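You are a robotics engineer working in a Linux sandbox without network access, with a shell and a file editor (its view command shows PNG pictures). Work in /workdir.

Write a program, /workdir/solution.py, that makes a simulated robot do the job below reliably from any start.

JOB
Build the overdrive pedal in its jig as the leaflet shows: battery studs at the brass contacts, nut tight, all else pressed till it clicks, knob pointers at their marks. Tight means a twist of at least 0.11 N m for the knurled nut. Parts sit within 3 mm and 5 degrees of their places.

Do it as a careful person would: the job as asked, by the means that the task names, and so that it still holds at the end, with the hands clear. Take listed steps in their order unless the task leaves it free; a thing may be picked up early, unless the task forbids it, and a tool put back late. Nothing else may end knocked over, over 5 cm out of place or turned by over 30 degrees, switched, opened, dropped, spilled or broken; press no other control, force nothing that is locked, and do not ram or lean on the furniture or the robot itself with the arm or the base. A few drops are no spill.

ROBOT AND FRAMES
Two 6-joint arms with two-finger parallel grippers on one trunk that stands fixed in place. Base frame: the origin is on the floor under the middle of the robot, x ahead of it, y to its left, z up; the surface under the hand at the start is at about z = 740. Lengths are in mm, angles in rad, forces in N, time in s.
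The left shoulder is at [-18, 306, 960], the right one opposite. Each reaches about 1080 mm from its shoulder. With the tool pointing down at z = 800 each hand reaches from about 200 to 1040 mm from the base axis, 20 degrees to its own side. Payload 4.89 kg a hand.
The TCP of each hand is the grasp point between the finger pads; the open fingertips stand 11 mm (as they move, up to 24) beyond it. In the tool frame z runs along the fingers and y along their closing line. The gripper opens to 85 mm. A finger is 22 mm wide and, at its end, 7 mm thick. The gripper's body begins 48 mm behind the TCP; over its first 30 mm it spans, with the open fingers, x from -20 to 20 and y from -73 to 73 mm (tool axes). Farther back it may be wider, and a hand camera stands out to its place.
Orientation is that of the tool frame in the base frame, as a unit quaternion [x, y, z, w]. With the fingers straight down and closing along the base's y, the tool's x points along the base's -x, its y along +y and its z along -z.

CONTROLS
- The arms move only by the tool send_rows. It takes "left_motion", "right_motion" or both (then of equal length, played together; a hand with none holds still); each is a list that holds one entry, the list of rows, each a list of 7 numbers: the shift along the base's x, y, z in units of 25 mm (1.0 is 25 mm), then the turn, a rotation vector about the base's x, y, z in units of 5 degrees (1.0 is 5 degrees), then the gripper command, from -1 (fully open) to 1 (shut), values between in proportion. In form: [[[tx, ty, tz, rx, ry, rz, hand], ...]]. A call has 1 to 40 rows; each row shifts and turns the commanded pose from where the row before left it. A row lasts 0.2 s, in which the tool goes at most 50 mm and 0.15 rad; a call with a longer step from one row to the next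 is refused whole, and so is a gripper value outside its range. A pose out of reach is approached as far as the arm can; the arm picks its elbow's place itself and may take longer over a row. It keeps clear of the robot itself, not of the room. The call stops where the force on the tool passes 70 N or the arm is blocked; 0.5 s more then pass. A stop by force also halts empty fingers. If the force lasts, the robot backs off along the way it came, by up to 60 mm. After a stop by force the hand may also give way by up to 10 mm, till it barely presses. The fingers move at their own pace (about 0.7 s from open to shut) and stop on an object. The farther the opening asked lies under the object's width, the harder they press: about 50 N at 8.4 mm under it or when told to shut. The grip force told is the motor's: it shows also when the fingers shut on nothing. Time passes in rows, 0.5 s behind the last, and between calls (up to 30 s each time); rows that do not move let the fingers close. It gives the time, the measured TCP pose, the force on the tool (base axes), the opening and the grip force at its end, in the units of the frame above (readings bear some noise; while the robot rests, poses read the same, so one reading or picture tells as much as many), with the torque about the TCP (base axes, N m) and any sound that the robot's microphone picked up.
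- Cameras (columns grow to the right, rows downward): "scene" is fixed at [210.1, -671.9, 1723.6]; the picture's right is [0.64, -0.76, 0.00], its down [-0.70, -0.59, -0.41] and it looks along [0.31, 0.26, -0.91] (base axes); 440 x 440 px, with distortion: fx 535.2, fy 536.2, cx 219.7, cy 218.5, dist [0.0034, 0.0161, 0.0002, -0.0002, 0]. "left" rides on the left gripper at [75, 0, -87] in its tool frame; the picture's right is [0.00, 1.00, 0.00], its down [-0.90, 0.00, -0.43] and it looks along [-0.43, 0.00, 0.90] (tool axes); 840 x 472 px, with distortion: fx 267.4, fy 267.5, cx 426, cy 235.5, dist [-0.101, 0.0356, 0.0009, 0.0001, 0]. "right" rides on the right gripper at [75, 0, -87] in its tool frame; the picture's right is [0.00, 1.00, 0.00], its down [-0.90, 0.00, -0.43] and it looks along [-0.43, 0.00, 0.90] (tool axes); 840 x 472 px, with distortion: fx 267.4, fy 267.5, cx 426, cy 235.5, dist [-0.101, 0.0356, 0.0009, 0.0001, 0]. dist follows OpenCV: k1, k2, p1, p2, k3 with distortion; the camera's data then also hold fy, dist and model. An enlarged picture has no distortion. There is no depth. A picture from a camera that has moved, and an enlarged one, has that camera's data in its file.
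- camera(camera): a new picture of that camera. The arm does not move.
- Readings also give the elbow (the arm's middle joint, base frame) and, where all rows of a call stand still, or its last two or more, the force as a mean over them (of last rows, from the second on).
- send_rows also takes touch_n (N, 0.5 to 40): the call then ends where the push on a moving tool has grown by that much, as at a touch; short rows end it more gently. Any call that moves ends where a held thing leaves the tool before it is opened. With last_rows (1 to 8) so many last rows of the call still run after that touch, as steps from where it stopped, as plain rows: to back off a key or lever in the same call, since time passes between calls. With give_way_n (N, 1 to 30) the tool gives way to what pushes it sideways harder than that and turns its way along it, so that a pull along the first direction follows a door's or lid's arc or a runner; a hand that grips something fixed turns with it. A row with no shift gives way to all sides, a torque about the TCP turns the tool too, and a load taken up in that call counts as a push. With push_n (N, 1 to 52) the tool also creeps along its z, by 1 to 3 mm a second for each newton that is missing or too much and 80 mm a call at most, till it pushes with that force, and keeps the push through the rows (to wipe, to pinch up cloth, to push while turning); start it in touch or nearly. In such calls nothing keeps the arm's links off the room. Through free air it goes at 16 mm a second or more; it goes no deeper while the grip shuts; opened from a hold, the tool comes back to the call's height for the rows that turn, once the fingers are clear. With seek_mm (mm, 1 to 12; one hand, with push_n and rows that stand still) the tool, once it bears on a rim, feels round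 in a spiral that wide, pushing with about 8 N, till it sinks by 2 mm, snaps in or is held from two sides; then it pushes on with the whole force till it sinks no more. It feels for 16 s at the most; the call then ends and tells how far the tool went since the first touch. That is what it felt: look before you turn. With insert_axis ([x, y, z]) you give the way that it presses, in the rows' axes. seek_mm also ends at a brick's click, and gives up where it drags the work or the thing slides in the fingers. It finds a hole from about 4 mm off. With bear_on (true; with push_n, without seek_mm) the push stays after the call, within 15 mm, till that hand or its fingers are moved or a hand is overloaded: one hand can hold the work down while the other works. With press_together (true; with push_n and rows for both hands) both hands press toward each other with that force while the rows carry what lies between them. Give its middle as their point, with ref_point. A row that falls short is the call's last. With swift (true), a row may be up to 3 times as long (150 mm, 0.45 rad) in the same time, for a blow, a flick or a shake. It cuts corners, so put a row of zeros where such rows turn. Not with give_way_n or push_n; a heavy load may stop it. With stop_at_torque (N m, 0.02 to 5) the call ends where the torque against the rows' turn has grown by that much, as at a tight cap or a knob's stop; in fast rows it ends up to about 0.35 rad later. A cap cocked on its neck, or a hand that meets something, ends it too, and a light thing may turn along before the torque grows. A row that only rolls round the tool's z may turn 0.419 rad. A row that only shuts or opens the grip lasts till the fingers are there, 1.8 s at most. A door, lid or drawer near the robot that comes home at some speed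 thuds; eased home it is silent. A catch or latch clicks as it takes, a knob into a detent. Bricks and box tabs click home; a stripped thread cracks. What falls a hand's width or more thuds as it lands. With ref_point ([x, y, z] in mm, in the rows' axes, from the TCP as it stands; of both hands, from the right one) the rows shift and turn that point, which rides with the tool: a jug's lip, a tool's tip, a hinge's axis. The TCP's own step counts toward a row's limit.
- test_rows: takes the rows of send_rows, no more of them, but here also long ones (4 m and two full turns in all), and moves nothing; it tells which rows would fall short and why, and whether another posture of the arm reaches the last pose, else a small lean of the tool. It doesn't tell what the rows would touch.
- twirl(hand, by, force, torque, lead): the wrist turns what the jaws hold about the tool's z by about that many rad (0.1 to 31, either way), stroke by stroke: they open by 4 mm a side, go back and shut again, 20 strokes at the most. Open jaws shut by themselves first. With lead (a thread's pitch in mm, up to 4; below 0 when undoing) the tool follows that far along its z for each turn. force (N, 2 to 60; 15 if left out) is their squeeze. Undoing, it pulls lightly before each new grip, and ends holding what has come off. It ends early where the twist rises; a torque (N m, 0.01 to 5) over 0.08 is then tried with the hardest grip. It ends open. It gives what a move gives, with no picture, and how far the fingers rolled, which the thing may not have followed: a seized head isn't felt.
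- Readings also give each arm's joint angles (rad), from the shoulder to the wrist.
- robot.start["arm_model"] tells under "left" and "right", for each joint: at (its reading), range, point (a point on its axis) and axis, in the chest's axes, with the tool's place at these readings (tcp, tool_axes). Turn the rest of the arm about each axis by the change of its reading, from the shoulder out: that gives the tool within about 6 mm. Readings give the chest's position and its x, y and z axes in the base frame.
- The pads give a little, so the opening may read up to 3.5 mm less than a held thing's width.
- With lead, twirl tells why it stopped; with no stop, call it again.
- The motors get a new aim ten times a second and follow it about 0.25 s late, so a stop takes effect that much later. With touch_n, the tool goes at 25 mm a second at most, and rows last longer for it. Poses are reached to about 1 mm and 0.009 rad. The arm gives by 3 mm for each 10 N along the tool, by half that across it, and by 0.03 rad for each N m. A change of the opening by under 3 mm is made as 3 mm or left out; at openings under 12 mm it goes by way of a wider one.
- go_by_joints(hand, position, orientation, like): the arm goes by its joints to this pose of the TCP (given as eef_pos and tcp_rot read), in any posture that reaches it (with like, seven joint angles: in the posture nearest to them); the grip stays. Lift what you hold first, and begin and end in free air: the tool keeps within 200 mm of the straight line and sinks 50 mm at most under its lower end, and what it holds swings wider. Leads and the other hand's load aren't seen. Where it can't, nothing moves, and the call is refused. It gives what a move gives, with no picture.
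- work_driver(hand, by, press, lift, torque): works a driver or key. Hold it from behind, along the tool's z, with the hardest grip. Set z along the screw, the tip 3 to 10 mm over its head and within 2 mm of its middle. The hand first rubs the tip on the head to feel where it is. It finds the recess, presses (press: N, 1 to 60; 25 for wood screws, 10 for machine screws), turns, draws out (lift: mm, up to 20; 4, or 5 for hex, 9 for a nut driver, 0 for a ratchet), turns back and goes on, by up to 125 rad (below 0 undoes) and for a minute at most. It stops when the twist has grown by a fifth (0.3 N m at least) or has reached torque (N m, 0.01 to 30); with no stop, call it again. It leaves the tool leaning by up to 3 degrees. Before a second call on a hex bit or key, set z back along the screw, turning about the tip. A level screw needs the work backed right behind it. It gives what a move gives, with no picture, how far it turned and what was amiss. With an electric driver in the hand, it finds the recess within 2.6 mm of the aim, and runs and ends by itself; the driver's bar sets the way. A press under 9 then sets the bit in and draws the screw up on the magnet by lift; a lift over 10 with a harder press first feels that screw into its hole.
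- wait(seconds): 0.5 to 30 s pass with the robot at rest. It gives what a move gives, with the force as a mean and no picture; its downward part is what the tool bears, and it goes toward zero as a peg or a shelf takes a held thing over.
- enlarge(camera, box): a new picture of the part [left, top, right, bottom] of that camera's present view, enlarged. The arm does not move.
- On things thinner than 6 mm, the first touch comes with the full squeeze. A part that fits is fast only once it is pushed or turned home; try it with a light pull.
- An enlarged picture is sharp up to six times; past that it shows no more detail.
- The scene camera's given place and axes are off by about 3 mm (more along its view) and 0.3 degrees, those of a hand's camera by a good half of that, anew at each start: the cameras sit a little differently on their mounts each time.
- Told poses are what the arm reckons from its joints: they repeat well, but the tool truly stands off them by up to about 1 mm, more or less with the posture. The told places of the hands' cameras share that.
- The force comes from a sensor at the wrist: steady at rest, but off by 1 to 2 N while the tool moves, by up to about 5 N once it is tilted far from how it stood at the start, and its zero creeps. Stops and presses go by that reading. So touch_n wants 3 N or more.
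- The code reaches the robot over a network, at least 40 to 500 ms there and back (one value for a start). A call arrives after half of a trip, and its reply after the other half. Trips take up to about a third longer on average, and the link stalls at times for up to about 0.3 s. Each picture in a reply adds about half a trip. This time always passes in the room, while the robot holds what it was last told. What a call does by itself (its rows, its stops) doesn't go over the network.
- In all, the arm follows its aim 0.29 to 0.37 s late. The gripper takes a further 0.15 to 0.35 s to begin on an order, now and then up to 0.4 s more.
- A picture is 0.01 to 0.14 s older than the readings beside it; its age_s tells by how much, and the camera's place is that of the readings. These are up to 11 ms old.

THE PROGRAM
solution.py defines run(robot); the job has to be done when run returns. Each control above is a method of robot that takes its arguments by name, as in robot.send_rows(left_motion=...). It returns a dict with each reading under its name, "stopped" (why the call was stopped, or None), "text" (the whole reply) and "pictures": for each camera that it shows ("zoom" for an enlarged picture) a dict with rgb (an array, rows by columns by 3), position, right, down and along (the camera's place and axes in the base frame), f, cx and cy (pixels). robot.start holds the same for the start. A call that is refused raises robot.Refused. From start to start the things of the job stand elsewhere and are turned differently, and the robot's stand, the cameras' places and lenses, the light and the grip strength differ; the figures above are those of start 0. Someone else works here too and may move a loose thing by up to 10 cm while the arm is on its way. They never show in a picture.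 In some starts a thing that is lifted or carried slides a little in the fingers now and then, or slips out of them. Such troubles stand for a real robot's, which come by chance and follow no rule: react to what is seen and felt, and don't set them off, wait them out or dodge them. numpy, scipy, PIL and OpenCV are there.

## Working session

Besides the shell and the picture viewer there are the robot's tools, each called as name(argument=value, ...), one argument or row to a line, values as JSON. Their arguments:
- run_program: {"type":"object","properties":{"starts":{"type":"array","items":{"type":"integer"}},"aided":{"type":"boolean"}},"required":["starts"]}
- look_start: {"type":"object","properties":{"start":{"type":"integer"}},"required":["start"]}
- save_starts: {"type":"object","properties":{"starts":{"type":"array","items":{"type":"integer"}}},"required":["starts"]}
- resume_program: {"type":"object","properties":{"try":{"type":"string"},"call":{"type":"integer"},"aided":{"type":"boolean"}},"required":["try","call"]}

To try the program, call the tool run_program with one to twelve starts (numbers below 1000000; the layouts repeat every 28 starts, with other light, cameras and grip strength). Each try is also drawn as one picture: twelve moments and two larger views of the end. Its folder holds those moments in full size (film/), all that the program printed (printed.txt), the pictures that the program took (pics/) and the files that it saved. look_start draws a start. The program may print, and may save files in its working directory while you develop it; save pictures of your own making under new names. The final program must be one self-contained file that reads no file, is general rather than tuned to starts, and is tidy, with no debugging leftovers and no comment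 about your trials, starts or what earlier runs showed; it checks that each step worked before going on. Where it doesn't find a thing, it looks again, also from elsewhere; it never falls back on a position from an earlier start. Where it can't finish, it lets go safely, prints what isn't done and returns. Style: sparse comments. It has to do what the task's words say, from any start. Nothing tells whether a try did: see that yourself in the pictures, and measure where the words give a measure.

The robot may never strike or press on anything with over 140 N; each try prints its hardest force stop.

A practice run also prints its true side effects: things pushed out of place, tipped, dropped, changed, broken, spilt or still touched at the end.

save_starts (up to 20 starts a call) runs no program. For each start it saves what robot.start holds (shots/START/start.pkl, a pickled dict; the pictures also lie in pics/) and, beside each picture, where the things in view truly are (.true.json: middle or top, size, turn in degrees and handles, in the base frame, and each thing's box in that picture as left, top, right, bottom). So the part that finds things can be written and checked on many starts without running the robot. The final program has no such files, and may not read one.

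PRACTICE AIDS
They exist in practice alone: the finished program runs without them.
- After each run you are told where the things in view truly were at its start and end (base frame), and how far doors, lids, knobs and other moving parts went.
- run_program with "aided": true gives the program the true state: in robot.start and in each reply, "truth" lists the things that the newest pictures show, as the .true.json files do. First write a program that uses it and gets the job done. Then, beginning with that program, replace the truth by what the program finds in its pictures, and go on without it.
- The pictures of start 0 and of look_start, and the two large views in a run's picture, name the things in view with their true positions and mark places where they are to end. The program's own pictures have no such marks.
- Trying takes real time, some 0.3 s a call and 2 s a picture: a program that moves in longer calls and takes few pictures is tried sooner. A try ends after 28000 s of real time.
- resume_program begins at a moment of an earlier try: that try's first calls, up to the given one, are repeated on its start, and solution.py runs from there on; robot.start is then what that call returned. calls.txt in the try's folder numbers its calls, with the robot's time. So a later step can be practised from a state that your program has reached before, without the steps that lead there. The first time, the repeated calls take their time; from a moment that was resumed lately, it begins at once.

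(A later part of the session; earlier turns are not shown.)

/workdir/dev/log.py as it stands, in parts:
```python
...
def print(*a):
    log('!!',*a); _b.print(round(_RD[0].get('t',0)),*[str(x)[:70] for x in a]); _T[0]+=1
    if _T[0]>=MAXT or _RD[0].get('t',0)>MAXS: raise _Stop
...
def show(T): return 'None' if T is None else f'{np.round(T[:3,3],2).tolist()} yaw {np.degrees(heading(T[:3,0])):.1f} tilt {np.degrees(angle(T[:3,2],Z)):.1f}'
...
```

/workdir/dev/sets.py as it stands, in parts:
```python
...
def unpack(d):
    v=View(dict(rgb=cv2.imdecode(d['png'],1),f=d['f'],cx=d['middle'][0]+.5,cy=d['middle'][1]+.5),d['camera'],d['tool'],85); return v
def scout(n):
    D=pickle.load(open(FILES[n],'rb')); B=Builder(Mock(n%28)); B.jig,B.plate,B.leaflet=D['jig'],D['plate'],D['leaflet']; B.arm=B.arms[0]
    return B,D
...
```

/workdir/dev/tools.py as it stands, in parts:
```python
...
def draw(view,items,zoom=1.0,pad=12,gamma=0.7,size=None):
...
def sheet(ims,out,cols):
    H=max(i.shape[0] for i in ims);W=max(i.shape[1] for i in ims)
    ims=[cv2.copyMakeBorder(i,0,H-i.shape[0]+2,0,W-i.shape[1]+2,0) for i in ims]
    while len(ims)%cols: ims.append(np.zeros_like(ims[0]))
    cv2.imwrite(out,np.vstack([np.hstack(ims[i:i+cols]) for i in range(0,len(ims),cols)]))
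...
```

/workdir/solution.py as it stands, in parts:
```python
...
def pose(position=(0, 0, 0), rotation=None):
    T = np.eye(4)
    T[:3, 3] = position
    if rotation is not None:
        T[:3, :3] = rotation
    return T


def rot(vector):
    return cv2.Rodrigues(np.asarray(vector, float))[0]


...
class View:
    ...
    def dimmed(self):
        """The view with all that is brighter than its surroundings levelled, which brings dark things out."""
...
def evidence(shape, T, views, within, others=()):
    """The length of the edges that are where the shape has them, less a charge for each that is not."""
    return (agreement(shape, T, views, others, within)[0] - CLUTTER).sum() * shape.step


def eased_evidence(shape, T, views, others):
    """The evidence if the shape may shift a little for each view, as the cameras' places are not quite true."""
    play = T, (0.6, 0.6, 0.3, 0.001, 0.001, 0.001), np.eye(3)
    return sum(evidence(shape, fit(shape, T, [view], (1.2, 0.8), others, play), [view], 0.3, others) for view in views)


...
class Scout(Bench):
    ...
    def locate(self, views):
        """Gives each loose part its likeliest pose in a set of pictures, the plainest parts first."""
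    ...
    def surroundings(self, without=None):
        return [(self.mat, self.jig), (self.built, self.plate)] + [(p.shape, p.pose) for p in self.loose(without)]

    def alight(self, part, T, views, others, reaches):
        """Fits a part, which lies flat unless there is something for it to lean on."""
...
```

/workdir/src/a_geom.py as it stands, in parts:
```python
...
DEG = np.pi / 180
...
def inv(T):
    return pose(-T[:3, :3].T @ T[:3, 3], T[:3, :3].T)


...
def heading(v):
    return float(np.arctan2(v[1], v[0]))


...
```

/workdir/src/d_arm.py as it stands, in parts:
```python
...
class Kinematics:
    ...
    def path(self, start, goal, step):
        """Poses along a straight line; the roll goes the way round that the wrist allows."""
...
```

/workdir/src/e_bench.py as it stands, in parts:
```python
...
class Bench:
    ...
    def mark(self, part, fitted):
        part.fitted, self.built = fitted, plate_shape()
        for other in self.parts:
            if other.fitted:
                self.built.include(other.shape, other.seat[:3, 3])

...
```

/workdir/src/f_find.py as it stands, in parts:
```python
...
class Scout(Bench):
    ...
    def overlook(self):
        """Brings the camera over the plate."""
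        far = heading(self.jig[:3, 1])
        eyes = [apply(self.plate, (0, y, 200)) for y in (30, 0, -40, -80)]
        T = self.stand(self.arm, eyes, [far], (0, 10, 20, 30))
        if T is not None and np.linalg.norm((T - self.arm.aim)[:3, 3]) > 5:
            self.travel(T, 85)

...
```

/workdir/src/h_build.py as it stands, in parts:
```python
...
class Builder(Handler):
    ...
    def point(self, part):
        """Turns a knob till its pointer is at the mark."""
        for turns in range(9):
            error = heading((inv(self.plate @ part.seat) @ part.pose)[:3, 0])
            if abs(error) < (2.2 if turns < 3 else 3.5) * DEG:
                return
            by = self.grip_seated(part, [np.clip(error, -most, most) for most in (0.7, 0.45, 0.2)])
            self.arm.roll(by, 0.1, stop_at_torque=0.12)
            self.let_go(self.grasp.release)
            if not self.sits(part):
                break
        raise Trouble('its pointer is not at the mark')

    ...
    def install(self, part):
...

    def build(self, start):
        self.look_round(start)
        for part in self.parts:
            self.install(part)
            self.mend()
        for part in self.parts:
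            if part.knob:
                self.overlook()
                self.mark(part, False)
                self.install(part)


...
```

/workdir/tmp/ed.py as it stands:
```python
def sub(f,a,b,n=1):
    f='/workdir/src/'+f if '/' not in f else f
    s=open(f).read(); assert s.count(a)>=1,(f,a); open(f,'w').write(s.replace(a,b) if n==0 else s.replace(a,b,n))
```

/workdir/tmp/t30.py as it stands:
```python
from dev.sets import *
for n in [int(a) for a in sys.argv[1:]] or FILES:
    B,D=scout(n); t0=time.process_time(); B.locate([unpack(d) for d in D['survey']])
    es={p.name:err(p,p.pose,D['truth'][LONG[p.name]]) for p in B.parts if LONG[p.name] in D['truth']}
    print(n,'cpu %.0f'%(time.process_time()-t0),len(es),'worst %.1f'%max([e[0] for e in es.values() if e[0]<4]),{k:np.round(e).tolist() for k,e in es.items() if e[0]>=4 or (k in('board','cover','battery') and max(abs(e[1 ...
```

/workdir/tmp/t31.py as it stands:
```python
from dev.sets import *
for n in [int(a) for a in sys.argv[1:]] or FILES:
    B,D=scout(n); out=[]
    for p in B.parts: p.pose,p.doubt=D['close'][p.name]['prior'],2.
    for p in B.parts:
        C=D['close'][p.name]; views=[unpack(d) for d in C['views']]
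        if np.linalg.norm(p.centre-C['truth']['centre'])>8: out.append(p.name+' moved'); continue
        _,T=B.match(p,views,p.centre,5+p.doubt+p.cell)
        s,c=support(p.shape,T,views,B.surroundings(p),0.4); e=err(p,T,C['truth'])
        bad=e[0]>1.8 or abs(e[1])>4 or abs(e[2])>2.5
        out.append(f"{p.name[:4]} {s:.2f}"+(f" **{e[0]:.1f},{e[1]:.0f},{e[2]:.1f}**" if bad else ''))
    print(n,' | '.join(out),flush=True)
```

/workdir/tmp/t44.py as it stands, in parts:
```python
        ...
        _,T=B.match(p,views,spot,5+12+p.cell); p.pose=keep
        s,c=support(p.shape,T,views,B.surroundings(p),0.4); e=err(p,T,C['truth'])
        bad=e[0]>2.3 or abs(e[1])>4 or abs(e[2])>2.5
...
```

```bash
cd /workdir; export OMP_NUM_THREADS=1; python3 - <<'EOF'
import sys; sys.path.insert(0,'tmp')
from ed import sub
sub('h_build.py','''        for turns in range(9):
            error = heading((inv(self.plate @ part.seat) @ part.pose)[:3, 0])
            if abs(error) < (2.2 if turns < 3 else 3.5) * DEG:
''','''        for _ in range(9):
            error = heading((inv(self.plate @ part.seat) @ part.pose)[:3, 0])
            if abs(error) < 2.8 * DEG:
''')
sub('h_build.py','''    def build(self, start):
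''','''    def recheck(self):
        """Looks at all the knobs till none needs turning, as work on one may turn another."""
        for _ in range(3):
            self.overlook()
            standing = self.arm.aim
            for part in self.parts:
                if part.knob:
                    self.overlook()
                    self.mark(part, False)
                    self.install(part)
            if self.arm.aim is standing:
                return

    def build(self, start):
''')
sub('h_build.py','''        for part in self.parts:
            if part.knob:
                self.overlook()
                self.mark(part, False)
                self.install(part)


def run''','''        self.recheck()


def run''')
EOF
python3 build.py; sed -i 's/s,c=support(p.shape,T,views,B.surroundings(p),0.4)/s=certainty(p.shape,T,views,B.surroundings(p))/' tmp/t31.py tmp/t44.py; (./py tmp/t30.py 28 29 30 31 32 33 34 35 36 > tmp/o1.txt &  ./py tmp/t30.py 37 38 39 40 41 42 43 44 45 46 > tmp/o2.txt; wait); cat tmp/o1.txt tmp/o2.txt; (./py tmp/t44.py 28 29 30 31 32 33 34 35 36 > tmp/o1.txt &  ./py tmp/t44.py 37 38 39 40 41 42 43 44 45 46 > tmp/o2.txt; wait); grep -h '\*\*' tmp/o1.txt tmp/o2.txt; cat tmp/o1.txt tmp/o2.txt | grep -oE '[a-z]{3} [0-9]+/' | sort -k2 -n | head -8 | tr '\n' ' '
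```

```text
28 cpu 11 9 worst 1.3 {'chip': [10.0, 160.0, 85.0], 'battery': [1.0, 180.0, -1.0]}
29 cpu 15 9 worst 1.8 {'battery': [2.0, 180.0, -1.0]}
30 cpu 15 9 worst 2.1 {'battery': [1.0, 180.0, 0.0]}
31 cpu 12 9 worst 3.2 {'battery': [3.0, 180.0, 0.0]}
32 cpu 15 9 worst 1.3 {'battery': [0.0, 180.0, -0.0]}
33 cpu 12 9 worst 2.9 {'battery': [3.0, 139.0, 0.0]}
34 cpu 22 9 worst 1.8 {}
35 cpu 13 9 worst 1.3 {}
36 cpu 17 9 worst 1.6 {}
37 cpu 10 9 worst 1.4 {}
38 cpu 13 9 worst 2.4 {}
39 cpu 16 9 worst 3.3 {}
40 cpu 16 9 worst 2.3 {}
41 cpu 17 9 worst 2.3 {'chip': [8.0, 180.0, -69.0]}
42 cpu 17 9 worst 2.2 {'battery': [4.0, 0.0, -0.0]}
43 cpu 19 9 worst 2.8 {}
44 cpu 14 9 worst 1.8 {}
45 cpu 16 9 worst 2.4 {}
46 cpu 13 9 worst 1.8 {}
chi 39/ bat 42/ boa 42/ boa 42/ bat 43/ bat 43/ boa 43/ chi 44/ 
```

```bash
cd /workdir; export OMP_NUM_THREADS=1; cat > tmp/t47.py <<'EOF'
from dev.sets import *
import solution as S
ims=[]
for n in (28,41):
    B,D=scout(n); m=B.match; rec=[]
    def g(p,views,spot,reach):
        r=m(p,views,spot,reach)
        if p.name=='chip': rec.append((views,spot,r))
        return r
    B.match=g; B.locate([unpack(d) for d in D['survey']]); p=B.parts[1]; t=D['truth'][LONG['chip']]; print(t['centre'],t['yaw'],t['tilt'])
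    for v,s,r in rec: print(np.round(s),round(r[0]),show(r[1]))
    v,s,r=rec[0]; R=rot(Z*t['yaw']*DEG); Tt=pose(np.array(t['centre'])-R@p.shape.centre,R); dv=[x.dimmed() for x in v]
    Tt=B.alight(p,Tt,dv,B.surroundings(p),(2.2,1.4,.9)); print('true',show(Tt),eased_evidence(p.shape,Tt,dv,[]),evidence(p.body,Tt,dv,.5),evidence(p.body,r[1],dv,.5))
    ims+=[draw(x,[(p.body,r[1]),(p.body,Tt)],size=400,pad=25) for x in dv]
sheet(ims,'tmp/m.png',4)
EOF
./py tmp/t47.py
```

```text
[387.0, -319.0, 755.0] -177.0 0
[ 381. -318.  756.] 46 [ 377.66 -320.78  760.66] yaw 88.28 tilt 159.61
[ 589. -740.  754.] -44 [ 598.69 -732.72  760.14] yaw -138.26 tilt 180.00
[ 399. -318.  756.] 21 [ 387.21 -317.14  750.99] yaw 2.85 tilt 0.00
[ 594. -723.  754.] -44 [ 607.61 -737.18  755.74] yaw -118.26 tilt 90.00
true [ 387.22 -317.13  750.98] yaw -177.15 tilt 0.00 21.650800963082933 41.84662713449365 42.86989101979788
[665.0, -117.0, 755.0] 24.0 0
[ 661. -120.  755.] -6 [ 660.6  -124.24  758.19] yaw -44.98 tilt 179.95
[1024. -228.  754.] -45 [1019.03 -237.27  751.04] yaw -134.98 tilt 0.00
[ 675. -109.  755.] -11 [ 665.47 -115.15  751.2 ] yaw -155.91 tilt 0.00
[1020. -210.  754.] -54 [1040.17 -215.78  755.58] yaw 97.63 tilt 90.00
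true [ 665.48 -115.18  751.23] yaw 24.16 tilt 0.00 -24.115012314941566 43.30799602699859 29.982437059576288
```

View /workdir/tmp/m.png

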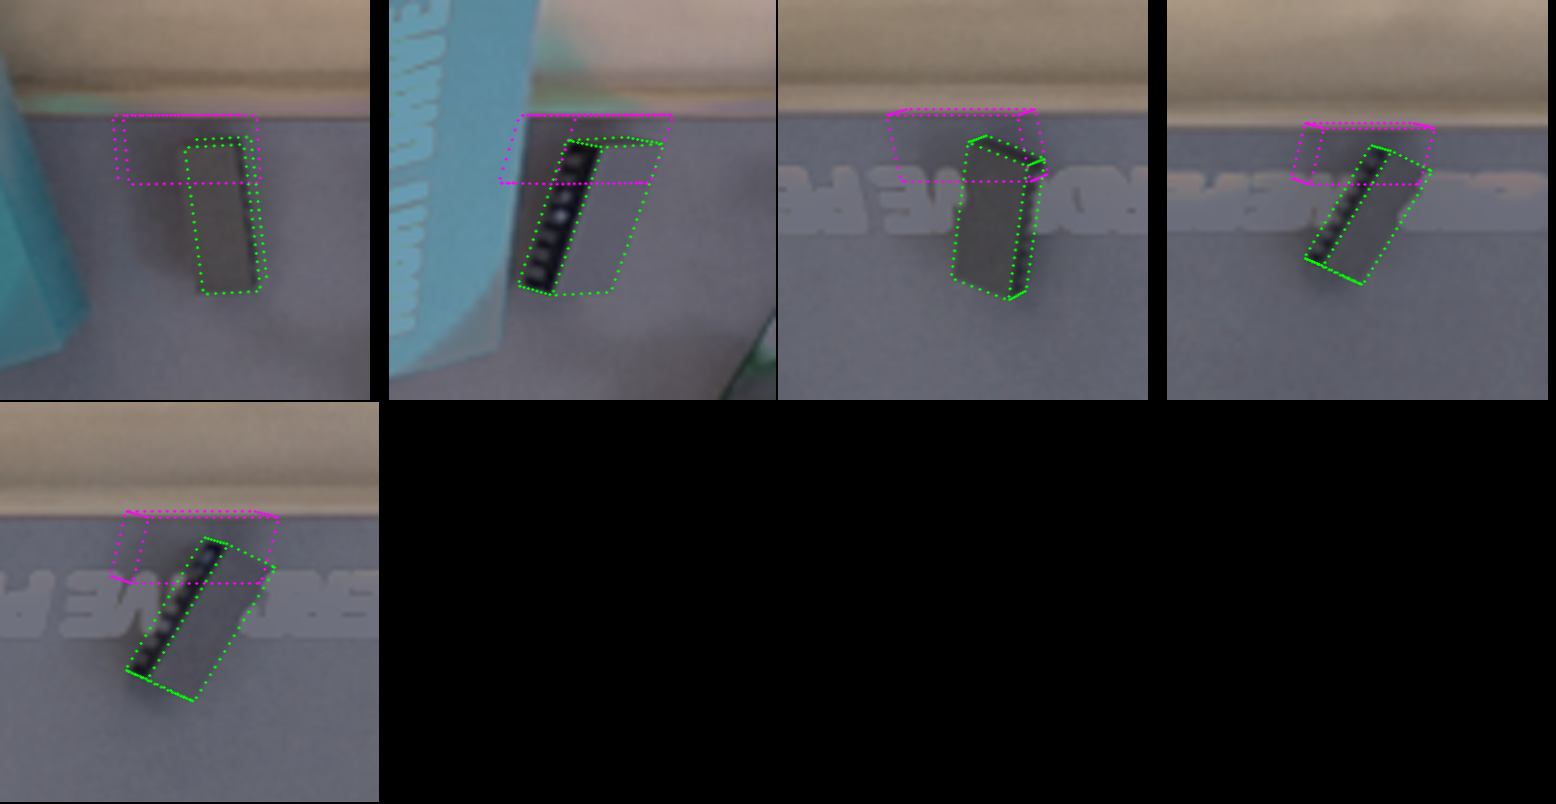

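```bash
cd /workdir && wc -l src/*.py && ls runs | tail -5
```

```text
   98 src/a_geom.py
  160 src/b_shape.py
  106 src/b_sparts.py
  209 src/c_fit.py
   77 src/c_match.py
   80 src/c_parts.py
  139 src/c_plan.py
  211 src/d_arm.py
  114 src/e_bench.py
  220 src/f_find.py
  150 src/g_grasp.py
  434 src/h_build.py
 1998 total
020_start68
020_start69
021_start1
021_start13
021_start23
```

```bash
cd /workdir && cat src/a_geom.py src/b_shape.py src/b_sparts.py
```

```text
"""Builds the overdrive pedal: finds each part with the hand cameras, sets it upright if need be, and fits it."""
import copy
import itertools
import re

import cv2
import numpy as np
from scipy import ndimage
from scipy.spatial.transform import Rotation

X, Y, Z = np.eye(3)
DEG = np.pi / 180


class Trouble(Exception):
    """A step did not work out."""


class Lost(Trouble):
    """The named part is nowhere to be seen."""


# ---------------------------------------------------------------- poses (4 x 4 matrices)

def unit(v):
    return np.asarray(v, float) / (np.linalg.norm(v) + 1e-12)


def pose(position=(0, 0, 0), rotation=None):
    T = np.eye(4)
    T[:3, 3] = position
    if rotation is not None:
        T[:3, :3] = rotation
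    return T


def rot(vector):
    return cv2.Rodrigues(np.asarray(vector, float))[0]


def rotvec(R):
    return Rotation.from_matrix(R[:3, :3]).as_rotvec()


def turn(vector, about=(0, 0, 0)):
    R = rot(vector)
    return pose(about - R @ about, R)


def flat(x, y, z, yaw=0.0):
    return pose((x, y, z), rot(Z * yaw))


def inv(T):
    return pose(-T[:3, :3].T @ T[:3, 3], T[:3, :3].T)


def apply(T, points):
    return np.asarray(points, float) @ T[:3, :3].T + T[:3, 3]


def shifted(T, by):
    return pose(T[:3, 3] + by, T[:3, :3])


def angle(a, b):
    return float(np.arccos(np.clip(unit(a) @ unit(b), -1, 1)))


def angle_about(axis, a, b):
    return float(np.arctan2(axis @ np.cross(a, b), a @ b - (a @ axis) * (b @ axis)))


def swing(a, b):
    """The smallest rotation that takes direction a to direction b."""
    axis = np.cross(a, b)
    if np.linalg.norm(axis) < 1e-9:
        axis = np.cross(a, X if abs(unit(a)[0]) < 0.9 else Y)
    return rot(unit(axis) * angle(a, b))


def wrap(a):
    return (a + np.pi) % (2 * np.pi) - np.pi


def heading(v):
    return float(np.arctan2(v[1], v[0]))


def level(a):
    return np.array([np.cos(a), np.sin(a), 0.0])


def hand_axes(yaw, lean=0.0):
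    """Fingers down, the camera looking toward yaw; a positive lean lowers the camera's side."""
    return rot(Z * yaw) @ rot(-Y * lean) @ np.diag([-1.0, 1.0, -1.0])


# ---------------------------------------------------------------- shapes

class Shape:
    """Boxes and upright cylinders that hide what is behind them, and the edges that pictures show."""

    def __init__(self, step=2.0):
        self.step, self.face = step, np.zeros(3)
        self.boxes, self.rounds, self.flanks = np.zeros((0, 2, 3)), np.zeros((0, 5)), []
        self.points, self.tangents, self.faces = np.zeros((3, 0, 3))

    def _add(self, points, tangents, faces=None):
        self.points = np.vstack([self.points, points])
        self.tangents = np.vstack([self.tangents, np.broadcast_to(tangents, points.shape)])
        self.faces = np.vstack([self.faces, np.broadcast_to(self.face if faces is None else faces, points.shape)])
        return self

    def on(self, face):
        """What is added next is drawn on a face that looks this way, and is not seen at a grazing angle."""
        self.face = np.array(face, float)
        return self

    def _along(self, length, least):
        count = max(least, int(length / self.step + 0.513))
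        return (np.arange(count)[:, None] + 0.5) / count

    def line(self, a, b):
        a, b = np.array(a, float), np.array(b, float)
        return self._add(a + (b - a) * self._along(np.linalg.norm(b - a), 1), unit(b - a))

    def outline(self, corners, z):
        for a, b in zip(corners, corners[1:] + corners[:1]):
            self.line((*a, z), (*b, z))
        return self

    def rectangle(self, xs, ys, z):
        return self.outline([(xs[0], ys[0]), (xs[1], ys[0]), (xs[1], ys[1]), (xs[0], ys[1])], z)

    def circle(self, x, y, r, z):
        a = 2 * np.pi * self._along(2 * np.pi * r, 8)
        return self._add(np.hstack([x + r * np.cos(a), y + r * np.sin(a), z + 0 * a]),
                         np.hstack([-np.sin(a), np.cos(a), 0 * a]))

    def block(self, xs, ys, zs):
        self.boxes = np.vstack([self.boxes, np.sort(np.transpose([xs, ys, zs]), axis=0)[None]])
        return self

    def box(self, xs, ys, zs, foot=True):
        for x, y in itertools.product(xs, ys):
            self.line((x, y, zs[0]), (x, y, zs[1]))
        if foot:
            self.rectangle(xs, ys, zs[0])
        return self.rectangle(xs, ys, zs[1]).block(xs, ys, zs)

    def cylinder(self, x, y, r, zs, bevel=0.0, foot=True):
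        self.rounds = np.vstack([self.rounds, (x, y, r, zs[0], zs[1] - bevel)])
        self.flanks.append((x, y, r, zs[0] + (zs[1] - bevel - zs[0]) * self._along(zs[1] - bevel - zs[0], 1)))
        if foot:
            self.circle(x, y, r, zs[0])
        if bevel:
            self.rounds = np.vstack([self.rounds, (x, y, r - bevel, zs[1] - bevel, zs[1])])
            self.circle(x, y, r - bevel, zs[1])
        return self.circle(x, y, r, zs[1] - bevel)

    def include(self, other, at):
        """Adds another shape, shifted but not turned."""
        x, y, z = at
        self.boxes = np.vstack([self.boxes, other.boxes + at])
        self.rounds = np.vstack([self.rounds, other.rounds + (x, y, 0, z, z)])
        self.flanks += [(a + x, b + y, r, heights + z) for a, b, r, heights in other.flanks]
        return self._add(other.points + at, other.tangents, other.faces)

    def edges(self, eye):
        """Edge points and their tangents, with the outlines of the cylinders as seen from eye."""
        shown = self.faces @ unit(eye - self.points[0]) >= 0.25 * self.faces.any(axis=1)
        points = [self.points[shown]]
        for x, y, r, heights in self.flanks:
            dx, dy = eye[0] - x, eye[1] - y
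            if np.hypot(dx, dy) > 1.5 * r:
                for side in (-1, 1):
                    a = np.arctan2(dy, dx) + side * np.arccos(r / np.hypot(dx, dy))
                    points.append((x + r * np.cos(a), y + r * np.sin(a), 0) + heights * Z)
        points = np.vstack(points)
        return points, np.vstack([self.tangents[shown], np.tile(Z, (len(points) - shown.sum(), 1))])

    def hides(self, points, eye, grow=-0.06):
        ray = eye - points
        ray[np.abs(ray) < 1e-6] = 1e-6
        hidden = np.zeros(len(points), bool)
        if len(self.boxes):
            a = (self.boxes[:, None, 0] - grow - points) / ray
            b = (self.boxes[:, None, 1] + grow - points) / ray
            hidden |= (np.maximum(np.minimum(a, b).max(2), 0) < np.minimum(np.maximum(a, b).min(2), 1)).any(0)
        if len(self.rounds):
            x, y, r, low, high = self.rounds.T[:, :, None]
            dx, dy, square = points[:, 0] - x, points[:, 1] - y, ray[:, 0] ** 2 + ray[:, 1] ** 2
            middle = -(dx * ray[:, 0] + dy * ray[:, 1]) / square
            half = np.sqrt(np.maximum(middle ** 2 - (dx * dx + dy * dy - (r + grow) ** 2) / square, 0))
            a, b = (low - grow - points[:, 2]) / ray[:, 2], (high + grow - points[:, 2]) / ray[:, 2]
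            enter = np.maximum(np.maximum(middle - half, np.minimum(a, b)), 0)
            hidden |= (enter < np.minimum(np.minimum(middle + half, np.maximum(a, b)), 1)).any(0)
        return hidden

    @property
    def bounds(self):
        return self.points.min(0), self.points.max(0)

    @property
    def centre(self):
        return sum(self.bounds) / 2

    def distance(self, points):
        """How far each point is from the solids (from their common box, if far); negative inside."""
        low, high = self.bounds
        result = np.linalg.norm(np.maximum(np.maximum(low - points, points - high), 0), axis=1)
        near = result < 15
        points, gaps = points[near], []
        if len(self.boxes):
            out = np.maximum(self.boxes[:, None, 0] - points, points - self.boxes[:, None, 1])
            gaps.append(np.linalg.norm(np.maximum(out, 0), axis=2) + np.minimum(out.max(2), 0))
        if len(self.rounds):
            x, y, r, low, high = self.rounds.T[:, :, None]
            a = np.hypot(points[:, 0] - x, points[:, 1] - y) - r
            b = np.maximum(low - points[:, 2], points[:, 2] - high)
            gaps.append(np.hypot(np.maximum(a, 0), np.maximum(b, 0)) + np.minimum(np.maximum(a, b), 0))
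        result[near] = np.vstack(gaps).min(0)
        return result


def fingertip(width):
    """How far the fingertips stand beyond the TCP."""
    return float(np.interp(width, [0, 17, 25, 42, 64, 85], [23.5, 23.8, 23.5, 21.6, 17.5, 11.0]))


def gripper_shape(width):
    shape, tip, half = Shape(), fingertip(width), width / 2
    for s in (-1, 1):
        shape.block((-11, 11), (s * half, s * (half + 7.5)), (tip - 38, tip))
        shape.block((-8, 8), (s * half, s * (half + 14)), (tip - 38, tip - 14))
        shape.block((-19, 19), (s * half, s * (half + 32)), (-60, tip - 38))
    return shape.block((-38, 38), (-45, 45), (-150, -50))


def finger_points(width):
    points = [(x, s * (width / 2 + part * (7.5 + 0.42 * up)), fingertip(width) - up)
              for s in (-1, 1) for up in (0, 3, 6, 10, 15, 21, 28, 37) for x in (-11, -5.5, 0, 5.5, 11)
              for part in ((0, 0.5, 1) if up == 0 or abs(x) == 11 else (0, 1))]
    return np.array(points)


def hand_balls(width):
    """Balls (x, y, z, radius) that fill the hand behind its fingers, with its camera and plug."""
    side = max(width / 2 + 24, 50)
    links = [(x, s * y, z, 10) for s in (-1, 1) for x in (-9, 9)
             for y, z in ((width / 2 + 15, fingertip(width) - 46), (width / 2 + 22, -40), (side, -56), (side, -72))]
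    body = [(0, 0, z, 42) for z in (-92, -112, -132, -152)]
    camera = [(x, y, z, 15) for y in (-8, 8) for x, z in ((80, -92), (66, -98), (84, -106), (50, -112))]
    plug = [(x, y, -135, 18) for x in (-45, -58) for y in (-10, 10)]
    return np.array(links + body + camera + plug)


# ---------------------------------------------------------------- the kit
# Jig frame: origin on the mat under the base plate's middle, y toward the knobs, x toward the brass contacts.

TABLE = 740.0
MAT_X, MAT_Y, MAT_THICK = (-330, 330), (-145, 105), 11.0
LEAFLET = (210, 96.5, 265)
SHAFTS = {'red': (-15, 46), 'blue': (15, 46), 'yellow': (0, 20)}
SWITCH = (0, -17.5)
BARS = [((-150.3, -110), (y, y + 6.1), (0, 6.3)) for y in (-17.7, 32.4)]
LETTERING = Shape().rectangle((-70, 70), (-140, -125), 0)


def plate_shape():
    s = Shape(3.0).rectangle((-28, 28), (-63, 63), 4.5).block((-28, 28), (-63, 63), (0, 4.5))
    for x, y in itertools.product((-18, 18), (-22, 28)):
        s.cylinder(x, y, 3.5, (4.5, 12)).cylinder(x, y, 1.75, (12, 17.8), foot=False)
    for y in (-50.3, -37.4):
        s.box((23.5, 24.9), (y - 3.9, y + 3.9), (4.5, 15.4))
    s.rectangle((-14.9, 14.9), (-53.7, -33.9), 5.1).box((-14.9, 14.9), (-30, -27.2), (4.5, 8.8))
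    return s.box((-24.8, -23.6), (-53.7, -33.9), (4.5, 10)).block((-20, 20), (-60.2, -57.6), (4.5, 8.4))


def jig_shape():
    s = Shape(3.0)
    for a, b in itertools.product((-1, 1), (-1, 1)):
        corner = [(35, 70), (14, 70), (14, 63.8), (28.8, 63.8), (28.8, 47), (35, 47)]
        s.outline([(a * x, b * y) for x, y in corner], 4.4)
        s.line((a * 35, b * 70, 0), (a * 14, b * 70, 0)).line((a * 35, b * 70, 0), (a * 35, b * 47, 0))
        s.block((a * 14, a * 35), (b * 63.8, b * 70), (0, 4.4)).block((a * 28.8, a * 35), (b * 47, b * 70), (0, 4.4))
    return s


def mat_outline():
    return Shape(8.0).rectangle((-326.8, 326.8), (-143, 101.8), 0)


def mat_shape():
    s = mat_outline().block(MAT_X, MAT_Y, (-MAT_THICK, 0)).include(jig_shape(), (0, 0, 0))
    return s.box(*BARS[0]).box(*BARS[1])


def leaflet_shape():
    s = Shape(10.0)
    corners = [(-210, -LEAFLET[1], 0), (210, -LEAFLET[1], 0), (210, 0, LEAFLET[2]), (-210, 0, LEAFLET[2])]
    for a, b in zip(corners, corners[1:] + corners[:1]):
        s.line(a, b)
    return s


def board_shape():
    s = Shape(2.5).rectangle((-23, 23), (-26.1, 54.8), 2.1).block((-23, 23), (-26.1, 54.8), (0, 2.1))
    for a in (-1, 1):
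        s.circle(a * 18, -22, 2.35, 2.1).circle(a * 18, 28, 2.35, 2.1).cylinder(a * 19, 15, 2.45, (2.1, 8.3))
    for x, y in SHAFTS.values():
        s.cylinder(x, y, 7.8, (2.1, 17.9), 0.9, foot=False).cylinder(x, y, 3.1, (17.9, 34), 1.1, foot=False)
    s.box((-9, 9), (-26.5, -8.5), (2.1, 18)).box((-10.5, 10.5), (-4.7, 7.3), (2.1, 7.2))
    return s.cylinder(*SWITCH, 5.85, (18, 30.4), 0.9).cylinder(*SWITCH, 4.25, (30.4, 43.1), 1.1, foot=False)


def chip_body():
    return Shape(1.2).box((-10, 10), (-4.45, 4.45), (0, 9))


def chip_shape():
    s = chip_body()
    for x, y in itertools.product(np.arange(-3, 4) * 2.54, (-4.6, 4.6)):
        s.on(unit(Y * y)).line((x - 0.68, y, 0.9), (x - 0.68, y, 5.2)).line((x + 0.68, y, 0.9), (x + 0.68, y, 5.2))
        s.line((x - 0.68, y, 5.2), (x + 0.68, y, 5.2)).line((x - 0.68, y, 0.9), (x + 0.68, y, 0.9))
    return s


def battery_shape():
    s = Shape(2.0).box((-21.55, 21.55), (-12.5, 12.5), (0.3, 16.05)).line((9.7, -12, 16.5), (9.7, 12, 16.5))
    for a in (-1, 1):
        s.line((9.7, a * 12.7, 1), (9.7, a * 12.7, 16)).line((a * 1.15 - 0.1, -5, 16.5), (a * 4.9 - 0.1, 5.2, 16.5))
    return s


def cover_shape():
    s = Shape(3.0).box((-28, 28), (-63, 63), (0, 28)).circle(*SWITCH, 6.5, 28)
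    for x, y in SHAFTS.values():
        s.circle(x, y, 3.7, 28).circle(x, y, 6, 28).circle(x, y, 10.3, 28)
        s.rectangle((x - 0.85, x + 0.85), (y + 10.3, y + 14.5), 28)
    return s


def nut_shape():
    return Shape(1.2).cylinder(0, 0, 12.5, (0, 9)).circle(0, 0, 6.25, 9).circle(0, 0, 7.3, 0)


def cap_shape():
    return Shape(1.2).cylinder(0, 0, 10.55, (0, 12), 1.2).circle(0, 0, 5.6, 0)


def knob_body():
    return Shape(1.2).cylinder(0, 0, 8.15, (0, 15.9), 0.8).circle(0, 0, 8.15, 11.9).circle(0, 0, 4.3, 0)


def knob_shape():
    s = knob_body()
    s.step = 0.6
    s.rectangle((-1, 1), (0.4, 8.3), 16.25)
    s.step = 3.0
    return s.line((-1, 8.4, 3), (-1, 8.4, 15)).line((1, 8.4, 3), (1, 8.4, 15))
```

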